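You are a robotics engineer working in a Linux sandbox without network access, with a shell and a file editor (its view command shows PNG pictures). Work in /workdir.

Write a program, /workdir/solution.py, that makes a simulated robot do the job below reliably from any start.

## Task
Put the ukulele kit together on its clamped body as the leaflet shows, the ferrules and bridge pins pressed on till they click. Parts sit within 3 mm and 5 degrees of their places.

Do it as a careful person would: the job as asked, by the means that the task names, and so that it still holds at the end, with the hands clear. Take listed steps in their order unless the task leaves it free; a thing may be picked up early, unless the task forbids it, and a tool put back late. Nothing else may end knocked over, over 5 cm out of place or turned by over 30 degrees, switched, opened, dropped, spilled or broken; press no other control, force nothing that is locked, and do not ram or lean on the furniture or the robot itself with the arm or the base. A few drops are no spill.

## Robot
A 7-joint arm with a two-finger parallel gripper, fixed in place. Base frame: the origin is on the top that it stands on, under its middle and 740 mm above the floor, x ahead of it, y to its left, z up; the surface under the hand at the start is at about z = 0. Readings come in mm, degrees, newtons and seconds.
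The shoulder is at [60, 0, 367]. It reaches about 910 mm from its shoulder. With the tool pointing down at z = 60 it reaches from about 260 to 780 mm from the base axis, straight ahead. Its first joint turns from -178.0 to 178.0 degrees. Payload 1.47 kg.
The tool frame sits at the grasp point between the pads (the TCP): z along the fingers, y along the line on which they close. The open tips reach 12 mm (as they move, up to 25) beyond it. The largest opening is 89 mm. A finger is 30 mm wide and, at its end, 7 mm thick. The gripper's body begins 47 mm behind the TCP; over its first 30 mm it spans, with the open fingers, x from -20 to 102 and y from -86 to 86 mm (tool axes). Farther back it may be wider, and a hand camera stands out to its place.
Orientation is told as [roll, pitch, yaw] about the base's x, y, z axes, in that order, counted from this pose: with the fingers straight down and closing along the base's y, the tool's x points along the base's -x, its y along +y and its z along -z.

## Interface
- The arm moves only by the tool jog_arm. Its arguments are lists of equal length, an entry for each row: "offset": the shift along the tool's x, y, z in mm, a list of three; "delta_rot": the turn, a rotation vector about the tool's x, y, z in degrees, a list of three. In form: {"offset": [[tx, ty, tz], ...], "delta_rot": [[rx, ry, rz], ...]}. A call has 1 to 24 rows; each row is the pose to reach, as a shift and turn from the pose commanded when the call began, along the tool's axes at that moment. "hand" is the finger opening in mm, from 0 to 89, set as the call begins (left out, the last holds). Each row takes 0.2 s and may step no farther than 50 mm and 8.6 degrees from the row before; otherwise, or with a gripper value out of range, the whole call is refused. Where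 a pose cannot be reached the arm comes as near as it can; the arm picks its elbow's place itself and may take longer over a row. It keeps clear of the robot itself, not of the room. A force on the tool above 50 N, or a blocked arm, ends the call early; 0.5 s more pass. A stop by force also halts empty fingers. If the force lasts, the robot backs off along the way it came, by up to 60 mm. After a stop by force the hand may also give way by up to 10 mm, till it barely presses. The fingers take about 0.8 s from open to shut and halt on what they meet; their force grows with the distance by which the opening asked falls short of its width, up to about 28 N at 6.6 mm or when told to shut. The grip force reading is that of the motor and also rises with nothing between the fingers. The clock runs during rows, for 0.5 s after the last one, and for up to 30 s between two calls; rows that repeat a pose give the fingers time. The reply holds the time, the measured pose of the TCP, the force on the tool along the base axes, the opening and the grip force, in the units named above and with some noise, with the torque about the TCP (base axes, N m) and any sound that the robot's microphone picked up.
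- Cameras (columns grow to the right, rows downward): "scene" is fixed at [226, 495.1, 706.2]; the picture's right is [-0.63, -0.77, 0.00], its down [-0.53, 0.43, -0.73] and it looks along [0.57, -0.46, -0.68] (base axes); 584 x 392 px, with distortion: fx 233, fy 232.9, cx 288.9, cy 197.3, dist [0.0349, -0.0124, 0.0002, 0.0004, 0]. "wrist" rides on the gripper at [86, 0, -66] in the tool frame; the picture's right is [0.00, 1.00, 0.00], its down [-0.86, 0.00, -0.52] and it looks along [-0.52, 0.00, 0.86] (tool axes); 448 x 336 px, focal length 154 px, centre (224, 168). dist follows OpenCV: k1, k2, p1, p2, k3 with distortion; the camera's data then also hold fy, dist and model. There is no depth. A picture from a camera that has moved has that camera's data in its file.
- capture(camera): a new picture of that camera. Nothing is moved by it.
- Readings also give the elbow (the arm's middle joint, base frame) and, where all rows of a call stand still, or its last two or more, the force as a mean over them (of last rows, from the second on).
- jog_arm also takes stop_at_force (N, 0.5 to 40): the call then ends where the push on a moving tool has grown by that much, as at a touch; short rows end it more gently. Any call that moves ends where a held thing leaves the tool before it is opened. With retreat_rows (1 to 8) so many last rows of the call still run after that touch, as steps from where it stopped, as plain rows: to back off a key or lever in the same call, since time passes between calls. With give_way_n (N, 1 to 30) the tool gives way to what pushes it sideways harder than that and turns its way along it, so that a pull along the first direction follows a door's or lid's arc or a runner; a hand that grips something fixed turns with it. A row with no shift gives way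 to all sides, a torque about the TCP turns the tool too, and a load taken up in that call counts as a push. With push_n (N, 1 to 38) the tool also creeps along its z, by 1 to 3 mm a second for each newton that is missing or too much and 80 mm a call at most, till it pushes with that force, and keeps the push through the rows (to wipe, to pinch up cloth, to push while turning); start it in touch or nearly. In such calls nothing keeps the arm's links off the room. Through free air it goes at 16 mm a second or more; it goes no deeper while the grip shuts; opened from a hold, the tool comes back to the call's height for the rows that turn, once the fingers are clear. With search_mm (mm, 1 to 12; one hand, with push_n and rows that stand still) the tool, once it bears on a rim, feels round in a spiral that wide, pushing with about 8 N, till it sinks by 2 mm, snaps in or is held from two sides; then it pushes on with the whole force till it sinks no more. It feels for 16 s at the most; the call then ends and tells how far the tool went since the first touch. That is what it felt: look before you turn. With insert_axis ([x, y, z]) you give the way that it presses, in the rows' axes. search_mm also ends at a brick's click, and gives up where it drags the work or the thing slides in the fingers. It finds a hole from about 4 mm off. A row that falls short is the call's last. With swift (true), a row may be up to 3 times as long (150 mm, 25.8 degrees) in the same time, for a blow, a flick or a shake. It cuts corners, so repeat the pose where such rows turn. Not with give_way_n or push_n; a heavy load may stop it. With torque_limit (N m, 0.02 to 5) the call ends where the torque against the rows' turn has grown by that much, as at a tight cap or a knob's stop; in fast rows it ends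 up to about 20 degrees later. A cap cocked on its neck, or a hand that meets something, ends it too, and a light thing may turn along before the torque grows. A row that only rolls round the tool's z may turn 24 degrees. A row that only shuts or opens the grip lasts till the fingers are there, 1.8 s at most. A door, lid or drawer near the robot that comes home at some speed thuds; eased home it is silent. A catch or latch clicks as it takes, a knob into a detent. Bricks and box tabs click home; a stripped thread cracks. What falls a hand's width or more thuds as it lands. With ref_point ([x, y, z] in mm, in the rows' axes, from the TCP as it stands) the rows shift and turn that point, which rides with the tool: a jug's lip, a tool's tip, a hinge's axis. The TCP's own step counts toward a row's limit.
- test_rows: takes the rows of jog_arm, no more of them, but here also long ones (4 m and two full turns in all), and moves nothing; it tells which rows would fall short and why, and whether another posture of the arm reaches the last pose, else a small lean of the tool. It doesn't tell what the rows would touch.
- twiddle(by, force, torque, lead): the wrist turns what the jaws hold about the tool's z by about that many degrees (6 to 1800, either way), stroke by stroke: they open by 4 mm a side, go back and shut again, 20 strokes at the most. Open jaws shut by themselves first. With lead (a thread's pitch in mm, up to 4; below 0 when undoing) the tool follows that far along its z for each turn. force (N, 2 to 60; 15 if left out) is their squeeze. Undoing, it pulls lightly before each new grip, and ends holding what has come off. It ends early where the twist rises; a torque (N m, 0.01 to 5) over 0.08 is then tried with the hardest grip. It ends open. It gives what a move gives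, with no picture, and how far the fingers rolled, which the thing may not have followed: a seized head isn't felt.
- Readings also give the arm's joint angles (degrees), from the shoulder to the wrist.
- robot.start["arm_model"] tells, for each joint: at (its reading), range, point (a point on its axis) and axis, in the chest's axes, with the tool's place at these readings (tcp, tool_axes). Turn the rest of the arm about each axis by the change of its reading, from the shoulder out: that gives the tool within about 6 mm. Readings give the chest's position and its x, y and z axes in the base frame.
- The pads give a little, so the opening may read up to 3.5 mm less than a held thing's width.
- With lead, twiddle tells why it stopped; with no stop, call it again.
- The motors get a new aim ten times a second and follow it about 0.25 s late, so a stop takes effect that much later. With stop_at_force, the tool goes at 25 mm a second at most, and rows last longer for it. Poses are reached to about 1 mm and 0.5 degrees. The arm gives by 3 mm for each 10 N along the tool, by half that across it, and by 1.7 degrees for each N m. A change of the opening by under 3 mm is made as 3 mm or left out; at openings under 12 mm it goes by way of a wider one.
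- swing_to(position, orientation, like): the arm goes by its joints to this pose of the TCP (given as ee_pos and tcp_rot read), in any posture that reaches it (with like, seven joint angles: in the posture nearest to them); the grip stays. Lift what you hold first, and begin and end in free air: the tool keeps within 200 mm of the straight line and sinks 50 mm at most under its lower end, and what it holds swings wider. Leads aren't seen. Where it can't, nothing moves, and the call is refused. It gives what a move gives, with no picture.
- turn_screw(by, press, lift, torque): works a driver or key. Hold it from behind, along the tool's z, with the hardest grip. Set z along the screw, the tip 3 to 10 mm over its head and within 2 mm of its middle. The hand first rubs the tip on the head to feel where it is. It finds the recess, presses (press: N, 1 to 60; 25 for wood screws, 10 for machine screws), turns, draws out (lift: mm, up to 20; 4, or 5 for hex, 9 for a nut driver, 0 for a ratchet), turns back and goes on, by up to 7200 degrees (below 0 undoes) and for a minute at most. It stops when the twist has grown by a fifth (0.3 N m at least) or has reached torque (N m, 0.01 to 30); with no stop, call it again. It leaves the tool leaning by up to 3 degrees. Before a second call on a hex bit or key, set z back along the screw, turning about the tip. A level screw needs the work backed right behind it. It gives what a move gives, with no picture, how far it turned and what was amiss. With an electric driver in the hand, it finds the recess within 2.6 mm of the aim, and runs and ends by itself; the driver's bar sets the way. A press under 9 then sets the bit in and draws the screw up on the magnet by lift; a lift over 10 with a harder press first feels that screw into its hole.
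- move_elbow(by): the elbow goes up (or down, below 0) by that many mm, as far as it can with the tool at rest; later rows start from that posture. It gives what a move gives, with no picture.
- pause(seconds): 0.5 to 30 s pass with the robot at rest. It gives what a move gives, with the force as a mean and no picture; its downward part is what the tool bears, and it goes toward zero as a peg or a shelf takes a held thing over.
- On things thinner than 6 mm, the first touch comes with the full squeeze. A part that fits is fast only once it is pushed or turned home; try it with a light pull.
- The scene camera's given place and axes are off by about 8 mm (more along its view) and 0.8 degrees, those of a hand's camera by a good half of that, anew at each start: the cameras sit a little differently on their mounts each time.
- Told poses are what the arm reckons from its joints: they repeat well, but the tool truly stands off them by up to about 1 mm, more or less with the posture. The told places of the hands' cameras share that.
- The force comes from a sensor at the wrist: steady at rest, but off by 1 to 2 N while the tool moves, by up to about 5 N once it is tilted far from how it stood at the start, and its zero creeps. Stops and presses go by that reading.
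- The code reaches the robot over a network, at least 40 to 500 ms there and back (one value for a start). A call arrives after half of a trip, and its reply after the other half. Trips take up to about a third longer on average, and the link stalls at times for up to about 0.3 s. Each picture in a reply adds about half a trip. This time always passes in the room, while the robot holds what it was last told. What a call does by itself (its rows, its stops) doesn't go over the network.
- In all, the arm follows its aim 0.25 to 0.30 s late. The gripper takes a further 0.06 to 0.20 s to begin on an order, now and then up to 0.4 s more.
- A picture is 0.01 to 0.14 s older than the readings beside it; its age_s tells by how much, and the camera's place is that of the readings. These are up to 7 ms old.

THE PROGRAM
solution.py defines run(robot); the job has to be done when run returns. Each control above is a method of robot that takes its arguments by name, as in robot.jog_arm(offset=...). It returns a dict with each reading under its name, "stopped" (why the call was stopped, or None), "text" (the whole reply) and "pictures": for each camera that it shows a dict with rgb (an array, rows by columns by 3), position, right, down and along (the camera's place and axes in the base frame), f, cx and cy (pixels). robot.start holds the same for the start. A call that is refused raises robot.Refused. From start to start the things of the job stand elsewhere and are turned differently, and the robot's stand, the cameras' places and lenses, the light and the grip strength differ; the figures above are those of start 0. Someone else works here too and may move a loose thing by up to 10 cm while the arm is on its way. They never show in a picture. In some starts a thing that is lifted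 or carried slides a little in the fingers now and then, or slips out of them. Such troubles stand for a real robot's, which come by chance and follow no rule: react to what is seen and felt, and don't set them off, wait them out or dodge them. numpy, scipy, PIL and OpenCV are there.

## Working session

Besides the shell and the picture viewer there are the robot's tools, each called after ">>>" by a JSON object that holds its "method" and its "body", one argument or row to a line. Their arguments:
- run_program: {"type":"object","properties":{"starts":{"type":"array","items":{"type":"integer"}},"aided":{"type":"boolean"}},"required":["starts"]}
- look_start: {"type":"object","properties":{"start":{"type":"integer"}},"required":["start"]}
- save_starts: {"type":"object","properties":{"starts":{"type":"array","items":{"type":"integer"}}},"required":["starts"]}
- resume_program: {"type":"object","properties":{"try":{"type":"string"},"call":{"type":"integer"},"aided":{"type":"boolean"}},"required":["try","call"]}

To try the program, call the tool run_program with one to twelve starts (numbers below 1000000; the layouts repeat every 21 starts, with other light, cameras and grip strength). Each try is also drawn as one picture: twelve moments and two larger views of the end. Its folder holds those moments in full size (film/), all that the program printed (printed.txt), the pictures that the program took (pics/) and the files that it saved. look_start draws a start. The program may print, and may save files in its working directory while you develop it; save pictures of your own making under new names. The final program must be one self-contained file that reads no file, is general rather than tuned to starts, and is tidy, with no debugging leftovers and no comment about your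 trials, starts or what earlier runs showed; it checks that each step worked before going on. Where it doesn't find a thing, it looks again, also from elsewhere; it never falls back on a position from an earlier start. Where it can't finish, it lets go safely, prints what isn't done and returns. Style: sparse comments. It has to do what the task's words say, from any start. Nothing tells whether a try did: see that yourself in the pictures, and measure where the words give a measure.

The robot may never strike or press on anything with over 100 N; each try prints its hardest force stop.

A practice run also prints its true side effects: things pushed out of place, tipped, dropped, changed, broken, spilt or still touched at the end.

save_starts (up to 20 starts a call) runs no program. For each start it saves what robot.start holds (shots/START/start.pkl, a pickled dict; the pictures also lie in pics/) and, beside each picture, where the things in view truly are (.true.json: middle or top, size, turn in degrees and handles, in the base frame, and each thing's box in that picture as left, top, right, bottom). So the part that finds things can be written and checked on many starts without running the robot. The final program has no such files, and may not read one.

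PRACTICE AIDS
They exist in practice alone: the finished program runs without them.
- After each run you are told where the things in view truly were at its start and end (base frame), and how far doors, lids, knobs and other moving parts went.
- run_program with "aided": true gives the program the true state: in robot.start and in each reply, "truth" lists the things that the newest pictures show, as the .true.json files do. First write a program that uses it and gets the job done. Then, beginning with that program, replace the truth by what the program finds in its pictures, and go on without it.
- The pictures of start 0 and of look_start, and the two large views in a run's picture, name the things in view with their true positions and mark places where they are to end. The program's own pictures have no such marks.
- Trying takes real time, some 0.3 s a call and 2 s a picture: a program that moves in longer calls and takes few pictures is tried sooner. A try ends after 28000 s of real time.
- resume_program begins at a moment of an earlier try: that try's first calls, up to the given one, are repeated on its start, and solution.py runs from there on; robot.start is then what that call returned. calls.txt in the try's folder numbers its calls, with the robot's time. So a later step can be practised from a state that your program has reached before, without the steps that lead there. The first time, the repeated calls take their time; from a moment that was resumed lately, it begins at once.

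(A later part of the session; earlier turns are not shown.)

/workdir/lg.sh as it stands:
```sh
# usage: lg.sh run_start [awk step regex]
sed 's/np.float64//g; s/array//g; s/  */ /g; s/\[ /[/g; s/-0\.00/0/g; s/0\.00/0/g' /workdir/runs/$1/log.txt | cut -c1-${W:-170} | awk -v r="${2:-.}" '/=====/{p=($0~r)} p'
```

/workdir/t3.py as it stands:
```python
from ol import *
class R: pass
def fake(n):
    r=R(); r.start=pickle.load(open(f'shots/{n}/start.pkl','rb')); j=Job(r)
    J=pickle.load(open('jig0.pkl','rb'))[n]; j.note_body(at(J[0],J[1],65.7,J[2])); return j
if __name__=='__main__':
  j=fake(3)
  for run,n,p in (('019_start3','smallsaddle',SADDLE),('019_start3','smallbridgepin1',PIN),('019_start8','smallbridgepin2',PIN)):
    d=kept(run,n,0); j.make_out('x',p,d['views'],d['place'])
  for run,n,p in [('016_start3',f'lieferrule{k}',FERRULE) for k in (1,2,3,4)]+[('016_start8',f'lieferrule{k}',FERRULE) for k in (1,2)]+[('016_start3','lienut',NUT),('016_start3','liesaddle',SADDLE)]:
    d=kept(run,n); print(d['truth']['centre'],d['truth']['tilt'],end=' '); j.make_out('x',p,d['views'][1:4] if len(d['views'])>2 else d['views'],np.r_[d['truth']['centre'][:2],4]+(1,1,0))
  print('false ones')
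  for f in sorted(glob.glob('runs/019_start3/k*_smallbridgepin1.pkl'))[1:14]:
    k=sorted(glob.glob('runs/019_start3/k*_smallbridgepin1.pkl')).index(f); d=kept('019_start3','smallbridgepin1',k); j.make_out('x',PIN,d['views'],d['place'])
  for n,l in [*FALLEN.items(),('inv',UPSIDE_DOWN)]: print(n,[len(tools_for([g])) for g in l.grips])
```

```bash
cd /workdir; for s in 29 33 36 37; do echo == $s; W=110 sh lg.sh 025_start$s 'ferrule 1' | grep -E 'RESULT|gauge|TROUBLE|in hand' | awk '/RESULT/{print l " | " $0; l=""; next} {l=l " " $1 $2 (($1=="in")? ":" $3 " " $5 :"")}' | cut -c1-190; done; grep -m3 -h 'time_s' runs/025_start29/log.txt | cut -c1-600
```

```text
== 29
 inhand:0.73 [0.04 inhand:0.63 [0.12 gauge-0.99 | RESULT push (0, 0) [0.14 -0.21] 13.11 0.51 [0.04 -0.04] [0.10 0.10 0.70] 20.3
 inhand:0.77 [-0.68 gauge-0.52 | RESULT push (-1, 0) [-0.92 0.45] 9.0 9.0 [-0.95 -0.50] [0.10 0.10 -0.40] 2.9
 inhand:0.81 [0.36 gauge-0.26 | RESULT push (1, 0) [0.94 0.08] 15.31 14.91 [0.66 -0.43] [-0.40 -0.60 0.40] 12.7
 inhand:0.73 [0.20 gauge-0.14 | RESULT push (0, 1) [-0.01 0.99] 14.41 1.31 [-0.47 0.60] [-0.20 -0.10 -0.30] 20.4
 inhand:0.87 [0.08 gauge-0.25 | RESULT push (0, -1) [-0.18 -1.00] 15.41 2.21 [-0.70 0.08] [0.40 0.20 0.10] 19.9
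 inhand:0.8 [0.16 gauge0.19 | RESULT push (-2, 0) [-1.90 0.01] 15.09 15.1 [-2.11 -0.22] [0.30 0 1.10] 9.9
 inhand:0.81 [-0.18 gauge0.03 | RESULT push (2, 0) [1.93 0.16] 15.4 15.3 [1.82 -0.25] [0.20 -0.30 0.20] 13.0
 inhand:0.77 [0.12 gauge-0.29 | RESULT push (0, 2) [-0.07 1.96] 15.41 15.41 [-0.14 1.68] [-0.20 0 1.00] 12.8
 inhand:0.81 [-0.06 gauge0.15 | RESULT push (1.5, -1.5) [1.43 -1.56] 15.09 14.9 [1.36 -1.83] [-0.40 0.30 0.80] 11.1
 inhand:0.77 [0.02 gauge-0.12 | RESULT search (0, 0) [-0.10 -0.11] 13.9 -0.07 [-0.65 -2.74] [-0.90 0.30 1.70] 13.4
 inhand:0.73 [-0.27 gauge-0.3 | RESULT search (-1, 0) [-0.91 -0.30] 15.09 6.39 [0.57 -1.64] [0.10 -0.50 -0.50] 19.9
 inhand:0.73 [-2.90 gauge-0.07 | RESULT search (1, 0) [0.87 0.23] 14.7 7.6 [-1.78 -1.78] [-0.30 0.80 1.40] 8.8
 inhand:0.7 [-0.09 gauge-0.54 | RESULT search (0, 1) [0.32 1.36] 15.0 7.81 [-0.75 -2.97] [-0.40 0.30 1.10] 9.1
 inhand:0.77 [-0.06 gauge-0.76 | RESULT search (0, -1) [0.72 -1.13] 15.21 8.52 [-1.00 -2.94] [0 0.80 1.00] 6.9
 inhand:0.73 [0.49 gauge-0.43 | RESULT search (-2, 0) [-2.39 0.15] 14.79 7.41 [2.81 -4.00] [0.50 -0.40 0.50] 11.5
 inhand:0.73 [-1.39 gauge-2.01 | RESULT search (2, 0) [2.10 0.01] 16.4 8.5 [3.34 -3.09] [-0.20 0.30 1.00] 12.4
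 inhand:0.9 [-1.02 gauge-1.37 | RESULT search (0, 2) [-0.08 2.01] 15.1 13.1 [1.20 -6.16] [-0.50 -7.80 12.50] 14.8
 inhand:0.83 [-3.00 gauge0.44 | RESULT search (1.5, -1.5) [1.48 -1.47] 15.32 9.91 [2.71 -3.19] [-0.20 0.10 0.90] 12.1
== 33
 inhand:0.84 [0.01 inhand:0.89 [0 gauge0.47 | RESULT push (0, 0) [0.47 -0.48] 14.5 0.4 [0 -1.08] [0.10 0.20 0] 18.7
 inhand:0.86 [-0.35 gauge0.25 | RESULT push (-1, 0) [-0.97 0.13] 15.1 2.2 [-0.78 -0.74] [0.10 -0.30 0.50] 18.4
 inhand:0.92 [-0.23 gauge0.06 | RESULT push (1, 0) [0.96 0.20] 15.2 15.2 [0.89 0.32] [-0.30 -0.50 0.60] 12.2
 inhand:0.86 [-0.05 gauge0.04 | RESULT push (0, 1) [0.32 0.98] 15.11 15.1 [0.49 1.25] [-0.10 -0.40 -0.20] 12.1
 inhand:0.86 [-0.03 gauge-0.08 | RESULT push (0, -1) [0.15 -0.84] 14.2 1.4 [0.06 -1.95] [-0.10 0.20 0.20] 18.5
 inhand:0.89 [0.05 gauge-0.03 | RESULT push (-2, 0) [-2.02 0.08] 15.3 15.2 [-2.19 0.23] [-0.60 0.50 1.50] 8.8
 inhand:0.86 [-0.04 gauge0.12 | RESULT push (2, 0) [2.09 0.07] 15.0 15.0 [1.61 0.20] [-0.50 -0.50 1.10] 8.9
 inhand:0.86 [-0.12 gauge-0.11 | RESULT push (0, 2) [-0.03 1.75] 15.4 15.3 [-0.20 1.90] [0.20 -0.10 0.60] 12.1
 inhand:0.89 [0.05 gauge0.06 | RESULT push (1.5, -1.5) [1.44 -1.43] 14.6 2.6 [1.30 -1.19] [-1.60 -0.20 -0.30] 18.3
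 inhand:0.84 [-0.04 gauge-0.07 | RESULT search (0, 0) [0.01 0.19] 13.9 0.09 [-2.10 0.04] [0.20 0.40 0.90] 12.9
 inhand:0.86 [-0.25 gauge-0.32 | RESULT search (-1, 0) [-0.87 -0.29] 13.9 -0.2 [2.52 -0.37] [-3.20 1.70 7.20] 20.8
 inhand:0.84 [-0.32 gauge-0.07 | RESULT search (1, 0) [0.87 0.25] 14.99 -0.0 [1.61 2.22] [-0.30 -0.40 1.80] 7.6
 inhand:0.89 [-0.17 gauge-0.38 | RESULT search (0, 1) [-0.15 1.22] 15.4 0.3 [0.91 2.07] [-0.70 0 1.00] 8.3
 inhand:0.89 [-0.02 gauge-0.38 | RESULT search (0, -1) [0.23 -1.10] 15.2 0.4 [0.48 1.73] [-0.90 0 1.30] 8.8
 inhand:0.89 [-0.06 gauge-0.15 | RESULT search (-2, 0) [-1.87 0.21] 15.0 7.89 [-6.66 5.13] [0.50 -0.30 -0.10] 16.2
 inhand:0.34 [-0.49 gauge-3.91 | RESULT search (2, 0) [2.00 0] 14.6 3.4 [-0.30 -0.84] [-0.60 0 -0.10] 9.3
 inhand:0.27 [-1.61 gauge-3.51 | RESULT search (0, 2) [0.21 1.39] 10.5 10.5 [-0.40 1.45] [0.20 -0.10 -0.70] 3.0
 inhand:0.27 [-1.29 TROUBLEthe inhand:1.0 [-0.24 inhand:1.0 [0 gauge0.55 | RESULT push (0, 0) [0 0.17] 9.0 9.0 [-0.27 0] [0.40 -0.40 0.20] 3.0
 inhand:1.0 [-0.39 gauge0.08 | RESULT push (-1, 0) [-1.06 -0.19] 10.21 10.21 [-1.13 0.51] [0.20 0.40 -0.50] 3.0
 inhand:0.97 [-0.09 gauge0.27 | RESULT push (1, 0) [0.85 0.09] 15.2 15.2 [0.99 0.33] [-0.50 -0.10 0.10] 11.8
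 inhand:0.93 [-0.20 gauge0.04 | RESULT push (0, 1) [-0.16 1.02] 15.29 15.29 [-0.09 1.14] [0 -0.50 0.50] 11.6
 inhand:0.93 [-0.04 gauge0.03 | RESULT push (0, -1) [0.16 -0.84] 15.29 15.29 [-0.57 -0.81] [-0.20 0.30 0.90] 9.0
 inhand:1.0 [-0.03 gauge0.01 | RESULT push (-2, 0) [-2.13 -0.05] 9.2 9.2 [-2.20 0.24] [-0.20 -0.50 -0.10] 3.0
 inhand:0.97 [0 gauge0.2 | RESULT push (2, 0) [2.18 -0.13] 15.01 15.01 [2.18 -0.13] [0.10 0.10 0.90] 11.8
 inhand:1.0 [-0.17 gauge0.12 | RESULT push (0, 2) [0.23 1.91] 14.9 14.91 [-0.11 2.86] [-0.80 0 0.60] 13.5
 inhand:0.93 [-0.14 gauge-0.09 | RESULT push (1.5, -1.5) [0.97 -1.92] 15.19 15.09 [1.39 -1.51] [0.10 0.10 0.80] 11.9
 inhand:0.97 [0.05 gauge-0.15 | RESULT search (0, 0) [-0.51 0.08] 10.11 10.11 [0.08 0.22] [0.20 -0.40 -0.20] 2.9
 inhand:1.0 [0.10 gauge-0.07 | RESULT search (-1, 0) [-0.93 -0.05] 9.91 9.91 [-0.86 0.48] [-0.10 -0.30 -0.10] 3.0
 inhand:1.0 [0.06 gauge0.06 | RESULT search (1, 0) [1.40 0.20] 15.01 -0.7 [-4.69 0.66] [-0.50 0.30 1.20] 9.8
 inhand:0.97 [-0.59 gauge-0.57 | RESULT search (0, 1) [0 1.00] 15.2 -2.2 [6.15 -0.17] [-0.30 -0.40 1.30] 12.1
 inhand:0.67 [-0.29 gauge-2.08 | RESULT search (0, -1) [0.04 -1.10] 13.8 9.31 [-4.05 5.51] [-5.40 -5.30 10.10] 14.3
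== 36
 inhand:0.73 [-0.26 inhand:0.89 [-0.05 gauge1.28 | RESULT push (0, 0) [-0.01 -0.02] 14.68 14.68 [-0.09 0.05] [-0.30 -0.60 1.00] 10.3
 inhand:0.84 [-0.07 gauge-0.17 | RESULT push (-1, 0) [-0.74 0.03] 14.41 1.51 [-1.02 -0.11] [0 0 0] 15.8
 inhand:0.78 [0.15 gauge-0.19 | RESULT push (1, 0) [0.90 -0.02] 15.1 15.29 [1.04 -0.58] [-0.10 -0.20 0] 10.3
 inhand:0.73 [0.12 gauge0.12 | RESULT push (0, 1) [-0.26 1.14] 14.58 3.08 [-0.89 0.50] [0.20 0.10 0.20] 15.6
 inhand:0.81 [-0.05 gauge-0.17 | RESULT push (0, -1) [0.10 -1.08] 15.39 15.38 [-0.46 -1.65] [-0.30 0 1.00] 10.0
 inhand:0.84 [0.14 gauge-0.01 | RESULT push (-2, 0) [-1.95 0.27] 15.21 15.2 [-2.31 0.34] [0.30 0.30 1.40] 7.5
 inhand:0.78 [-0.04 gauge0.02 | RESULT push (2, 0) [2.03 -0.26] 15.21 15.2 [1.89 -0.40] [0.30 0.30 0.40] 10.3
 inhand:0.84 [-0.01 gauge0.11 | RESULT push (0, 2) [0 2.25] 15.1 14.59 [-0.56 1.97] [-0.60 -0.50 0] 10.0
 inhand:0.81 [-0.07 gauge-0.05 | RESULT push (1.5, -1.5) [1.64 -1.51] 15.1 15.09 [1.64 -1.79] [0 -0.30 1.00] 10.0
 inhand:0.76 [0.04 gauge-0.13 | RESULT search (0, 0) [0.23 0.12] 15.31 0.1 [-3.60 1.51] [-0.10 -0.40 1.10] 7.9
 inhand:0.86 [-0.20 gauge-0.17 | RESULT search (-1, 0) [-0.74 -0.05] 15.11 -0.51 [-4.07 1.13] [-0.30 -0.10 1.80] 9.7
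 inhand:0.81 [-0.24 gauge-0.74 | RESULT search (1, 0) [1.16 0.04] 15.42 8.9 [-2.80 0.73] [0 0.30 0.80] 11.0
 inhand:0.73 [-0.69 gauge-1.74 | RESULT search (0, 1) [-0.18 1.01] 10.8 10.8 [0.17 1.37] [0.30 -0.20 0.20] 2.8
 inhand:0.84 [-0.23 gauge0.85 | RESULT search (0, -1) [0.05 -0.90] 14.71 0.32 [1.21 -5.70] [0.10 -0.20 0.20] 10.9
== 37
 inhand:0.68 [-0.04 inhand:0.76 [0 gauge1.26 | RESULT push (0, 0) [-0.17 0.29] 15.19 15.29 [0.03 -0.21] [-0.60 0.40 0.80] 12.0
 inhand:0.78 [0 gauge-0.11 | RESULT push (-1, 0) [-0.82 -0.02] 9.8 9.8 [-1.22 0.38] [-0.30 -0.20 0] 2.8
 inhand:0.73 [0.13 gauge0.01 | RESULT push (1, 0) [1.22 0.19] 15.1 15.0 [1.72 -1.41] [-0.70 0.50 2.00] 13.5
 inhand:0.73 [-0.05 gauge-0.06 | RESULT push (0, 1) [-0.07 0.85] 13.68 0.59 [0.63 0.65] [-0.30 -0.30 -0.10] 18.5
 inhand:0.68 [0.22 gauge-0.27 | RESULT push (0, -1) [-0.19 -1.08] 15.29 15.3 [1.70 -1.09] [-0.30 -0.60 1.00] 14.7
 inhand:0.73 [0.05 gauge0.16 | RESULT push (-2, 0) [-2.12 0.03] 14.9 14.9 [-1.82 -0.17] [0.10 -0.10 0.80] 14.9
 inhand:0.76 [-0.19 gauge-0.27 | RESULT push (2, 0) [2.00 -0.03] 9.51 9.51 [1.70 -0.03] [0.20 -0.20 0] 2.8
 inhand:0.76 [0.24 gauge0.13 | RESULT push (0, 2) [-0.28 1.86] 15.2 15.21 [-0.08 1.56] [0 -0.10 1.40] 14.8
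 inhand:0.78 [-0.13 gauge0.1 | RESULT push (1.5, -1.5) [1.39 -1.34] 14.7 2.9 [2.49 -0.64] [-0.30 -0.10 -0.10] 18.5
 inhand:0.62 [-0.02 gauge-0.09 | RESULT search (0, 0) [-0.17 0.51] 15.21 9.12 [5.32 -1.10] [0.80 0 1.30] 16.6
 inhand:0.33 [2.11 gauge-4.39 | RESULT search (-1, 0) [-1.05 0.42] 9.57 9.57 [-1.05 0.12] [0.30 0.20 0.20] 2.8
 inhand:0.14 [1.15 gauge-2.41 | RESULT search (1, 0) [1.13 0.12] 9.6 9.6 [0.93 0.02] [0.10 -0.10 -0.10] 2.8
 inhand:0.38 [1.98 gauge1.61 | RESULT search (0, 1) [-0.14 1.32] 9.31 9.31 [0.17 1.32] [0.20 -0.10 -0.10] 2.8
 inhand:0.34 [2.16 gauge0.46 | RESULT search (0, -1) [-0.02 -1.08] 9.46 9.46 [-0.13 -1.18] [0.10 0 0] 2.8
 inhand:0.28 [2.02 gauge-0.29 | RESULT search (-2, 0) [-1.93 -0.08] 9.44 9.44 [-2.03 -0.08] [0.20 0.10 -0.40] 2.9
 inhand:0.21 [1.67 gauge0.3 | RESULT search (2, 0) [1.58 0.21] 9.4 9.4 [1.57 0.21] [-0.10 0.20 -0.30] 2.8
 inhand:0.34 [1.80 gauge-0.66 | RESULT search (0, 2) [0.08 1.62] 9.37 9.37 [-0.02 2.12] [-0.10 0.20 0.70] 2.8
 inhand:0.21 [1.59 gauge1.96 | RESULT search (1.5, -1.5) [1.34 -1.38] 9.32 9.32 [1.74 -1.69] [-0.50 -0.10 -0.10] 2.8
time_s: 594.5 | ee_pos: [294.8, 481.5, 85.1] | tcp_rot: [1.0, 1.9, -59.7] | contact_force: [-0.3, 0.0, 1.7] | mean force: [0.03, -0.91, 7.23] | torque: [0.07, 0.08, 0.01] | width: 12.4 | gripper_force: 27.6 | joint angles: [65.6, 33.9, -1.8, 114.7, 4.1, 29.6, -59.7] | elbow: [146.9, 187.8, 580.9] | joints allow a turn about the tool's z of: [260.0, -160.0] | the tool went since the first touch: [-2.8, -3.1, -0.4] | chest position: [-0.0, 0.0, 367.0] | chest axes: [[1.0, 0.0, 0.0], [0.0, 1.0, 0.0], [0.0, 0.0, 1.0]] | stopped in row 3: it sank and bears again, or is held from two sides; the comm
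time_s: 630.7 | ee_pos: [295.0, 483.2, 91.1] | tcp_rot: [-0.3, 0.3, -60.8] | contact_force: [0.6, -0.5, -0.6] | mean force: [0.65, -1.55, 7.67] | torque: [0.02, 0.1, 0.0] | width: 12.4 | gripper_force: 28.1 | joint angles: [64.3, 34.0, -0.3, 112.4, 1.0, 33.6, -56.0] | elbow: [150.1, 187.0, 580.0] | joints allow a turn about the tool's z of: [260.0, -160.0] | the tool went since the first touch: [-2.1, -0.1, -8.8] | chest position: [-0.0, 0.0, 367.0] | chest axes: [[1.0, 0.0, 0.0], [0.0, 1.0, 0.0], [0.0, 0.0, 1.0]]
time_s: 657.5 | ee_pos: [295.1, 483.0, 90.2] | tcp_rot: [-0.1, 0.3, -59.8] | contact_force: [0.3, 0.6, 1.5] | mean force: [-0.36, -1.81, 7.21] | torque: [0.06, 0.03, 0.01] | width: 12.4 | gripper_force: 28.0 | joint angles: [63.0, 34.1, 1.0, 112.5, -0.4, 33.3, -56.1] | elbow: [153.0, 185.0, 580.0] | joints allow a turn about the tool's z of: [260.0, -160.0] | the tool went since the first touch: [-0.4, -3.7, -6.9] | chest position: [-0.0, 0.0, 367.0] | chest axes: [[1.0, 0.0, 0.0], [0.0, 1.0, 0.0], [0.0, 0.0, 1.0]] | stopped in row 3: it sank and bears again, or is held from two sides; the com
```

```bash
cd /workdir && python3 - <<'EOF'
import re,glob,collections,numpy as np
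d=collections.defaultdict(list); so=collections.defaultdict(list); ip=collections.defaultdict(list)
for f in sorted(glob.glob('runs/023_*/log.txt')):
    for sec in open(f).read().split('=====')[1:]:
        name=re.sub(r'[\d. ]+$','',sec.split('\n')[0]).strip()
        d[name]+= [float(x) for x in re.findall(r'\nin hand (\S+)',sec)]
        so[name]+= [float(x) for x in re.findall(r'\nsocket (\S+)',sec)]
        ip[name]+= [float(x) for x in re.findall(r'\nin place \D+\d? (\d\.\d+)',sec)]
for k in d:
    print(k,'hand',np.percentile(d[k],[0,5,25,50]).round(2),'socket',np.percentile(so[k],[0,5,25,50]).round(2),'place',np.percentile(ip[k] or [0],[0,10,25,50]).round(2))
EOF
grep -h "^in place neck" runs/023_*/log.txt | cut -c1-100; cat exp4.py | head -40; cat t5.py
```

```text
neck hand [0.78 0.83 0.87 0.88] socket [0.95 0.96 0.98 0.98] place [0.79 0.81 0.89 0.94]
ferrule hand [0.58 0.65 0.75 0.84] socket [0.27 0.45 0.81 0.86] place [0.4  0.42 0.45 0.5 ]
fretboard hand [0.2  0.72 0.82 0.86] socket [0.34 0.53 0.85 0.86] place [0.38 0.82 0.87 0.92]
nut hand [0.93 0.93 1.   1.  ] socket [0.81 0.82 0.85 0.87] place [0.94 1.   1.   1.  ]
rosette hand [0.56 0.58 0.7  0.88] socket [0.86 0.87 0.96 0.98] place [0.96 0.96 0.99 1.  ]
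bridge hand [0.78 0.82 0.89 0.91] socket [0.98 0.98 0.99 0.99] place [0.91 0.92 0.93 0.94]
bridge pin hand [0.54 0.62 0.75 0.8 ] socket [0.81 0.82 0.88 0.89] place [0.33 0.33 0.33 0.33]
saddle hand [0.49 0.67 0.8  0.87] socket [0.77 0.8  0.9  0.91] place [0.97 0.97 0.97 1.  ]
in place neck 0.98 54 [-0.84  0.33  0.02  0.00  0.00 -0.21] 0
in place neck 0.96 53 [-0.65 -0.02  0.04  0.00  0.00 -0.48] 0
in place neck 0.98 52 [-0.50  0.23  0.06  0.00  0.01 -0.61] 0
in place neck 0.8 143 [-0.77 -0.18  0.15  0.02 -0.00  0.03] 0
in place neck 0.96 54 [-0.71  0.22  0.04  0.00  0.00 -0.71] 0
in place neck 0.79 38 [-0.23  0.02 -0.02 -0.00 -0.01  0.29] 0
in place neck 0.87 61 [-0.27  0.11  0.07 -0.00 -0.00  0.13] 0
in place neck 0.98 48 [-0.82  0.28  0.03  0.00 -0.00 -0.55] 0
in place neck 0.93 57 [-0.49 -0.20  0.11  0.00  0.01 -0.46] 0
in place neck 0.98 50 [-0.51  0.28  0.05  0.00  0.00 -0.77] 0
in place neck 0.9 52 [-0.72 -0.16  0.03 -0.00 -0.01  0.48] 0
in place neck 0.9 50 [ 0.00  0.36  0.00  0.00 -0.00 -0.35] 0

def run(robot):
    arm = Arm(robot)
    arm.shift((0, 0, 30))
    arm.swing(unpolar([0, 400, 380, 180, 0, 0]), [0, -15, 0, 124, 0, 71, 0])
    pose = at(172.3, -10.3, 9, -21); k = 0
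    for grip in [Grip(0, 33, 7.5, 90, 29.5), Grip(0, 33, 7.5, 270, 29.5), Grip(0, 38, 7.5, 270, 29.5), Grip(0, 0, 7.5, 180, 84), Grip(0, 0, 7.5, 0, 84)]:
        arm.fingers(opening_for(grip))
        for lean in (-36, -28, -20, 28, 36, 44, 52, 60):
            tool = tool_for(grip, lean)
            if tool is None: continue
            goal = pose @ tool; p = polar(goal)
            room = box_distance(OWN_BOXES, apply(goal, hand_cloud(opening_for(grip)))).min()
            if room < 0: continue
            a = arm.here(); high = np.r_[p[0], p[1] + 100, 200, p[3:]]; mid = np.r_[p[0], p[1] + 30, 70, p[3:]]
            rows = [unpolar(a + (high - a) * s) for s in (.33, .66, 1)] + [unpolar(mid), goal]
            text = robot.test_rows(**arm.rows_for(rows))["text"]
            note(tuple(grip)[:5], lean, p.round(), round(room, 1), strain(goal), text.split("\n")[0][:420] if "every row" not in text else "OK")
            if k == 0 and "every row" not in text: k = 1; note(text[:900])
from t3 import *
import json,ol
NAMES={'ukulele neck':NECK,'fretboard':FRETBOARD,'bridge':BRIDGE,'carved rosette':ROSETTE}
def full(n):
    j=fake(n); T=[t for c in ('scene','wrist') for t in json.load(open(f'shots/{n}/pics/000_{c}.true.json'))['things']]
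    for t in T:
        if t['name'] in NAMES:
            p=NAMES[t['name']]; j.where[p.name]=p,at(*t['centre'][:2],p.lies_at,t['yaw'])@at(*-middle_of(p))
        if t['name']=='bone saddle': j.where[HOLDER.name]=HOLDER,at(*t['centre'][:2],13,t['yaw'])@at(-96)
    if HOLDER.name not in j.where: j.where[HOLDER.name]=HOLDER,at(150,-350,13,-45)
    for name,boxes in RESTS.items(): j.fixtures=j.fixtures+moved(j.pose_of(name),boxes)
    steps=leaflet(); slots={name:iter(p) for name,p in IN_HOLDER.items()}
    j.stock={s.name:(s.part,next(slots[s.part.name])) for s in steps if s.part.name in slots}
    return j,steps
def one(n):
    out=[]; log=[]
    ol.note=lambda *a: log.append(a)
    try: j,steps=full(n)
    except Exception as e: return f'{n} {e!r}'
    for s in steps:
        c=j.choose(s.name,s.part.grips,j.seat(s))
        t=f'{c.cost:.1f}'+(f'/{j.choose(s.name,any_grips(s.part)).cost:.1f}' if c.cost>8 else '')
        j.stock.pop(s.name,None); j.where[s.name]=s.part,j.seat(s)
        hand=hand_cloud(s.presses[0].width)
        if not any(strain(at(z=10)@j.seat(s)@tool)<np.inf and clearance(j.obstacles(),hand,at(z=10)@j.seat(s)@tool)>0.3 for _,_,tool in tools_for(s.presses)): t+='P'
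        out.append(t)
    return f'{n:2d} '+' '.join(f'{t:>4}' for t in out)
if __name__=='__main__':
    from multiprocessing import Pool
    print('\n'.join(Pool(2).map(one,[int(a) for a in sys.argv[1:]] or range(20))))
```

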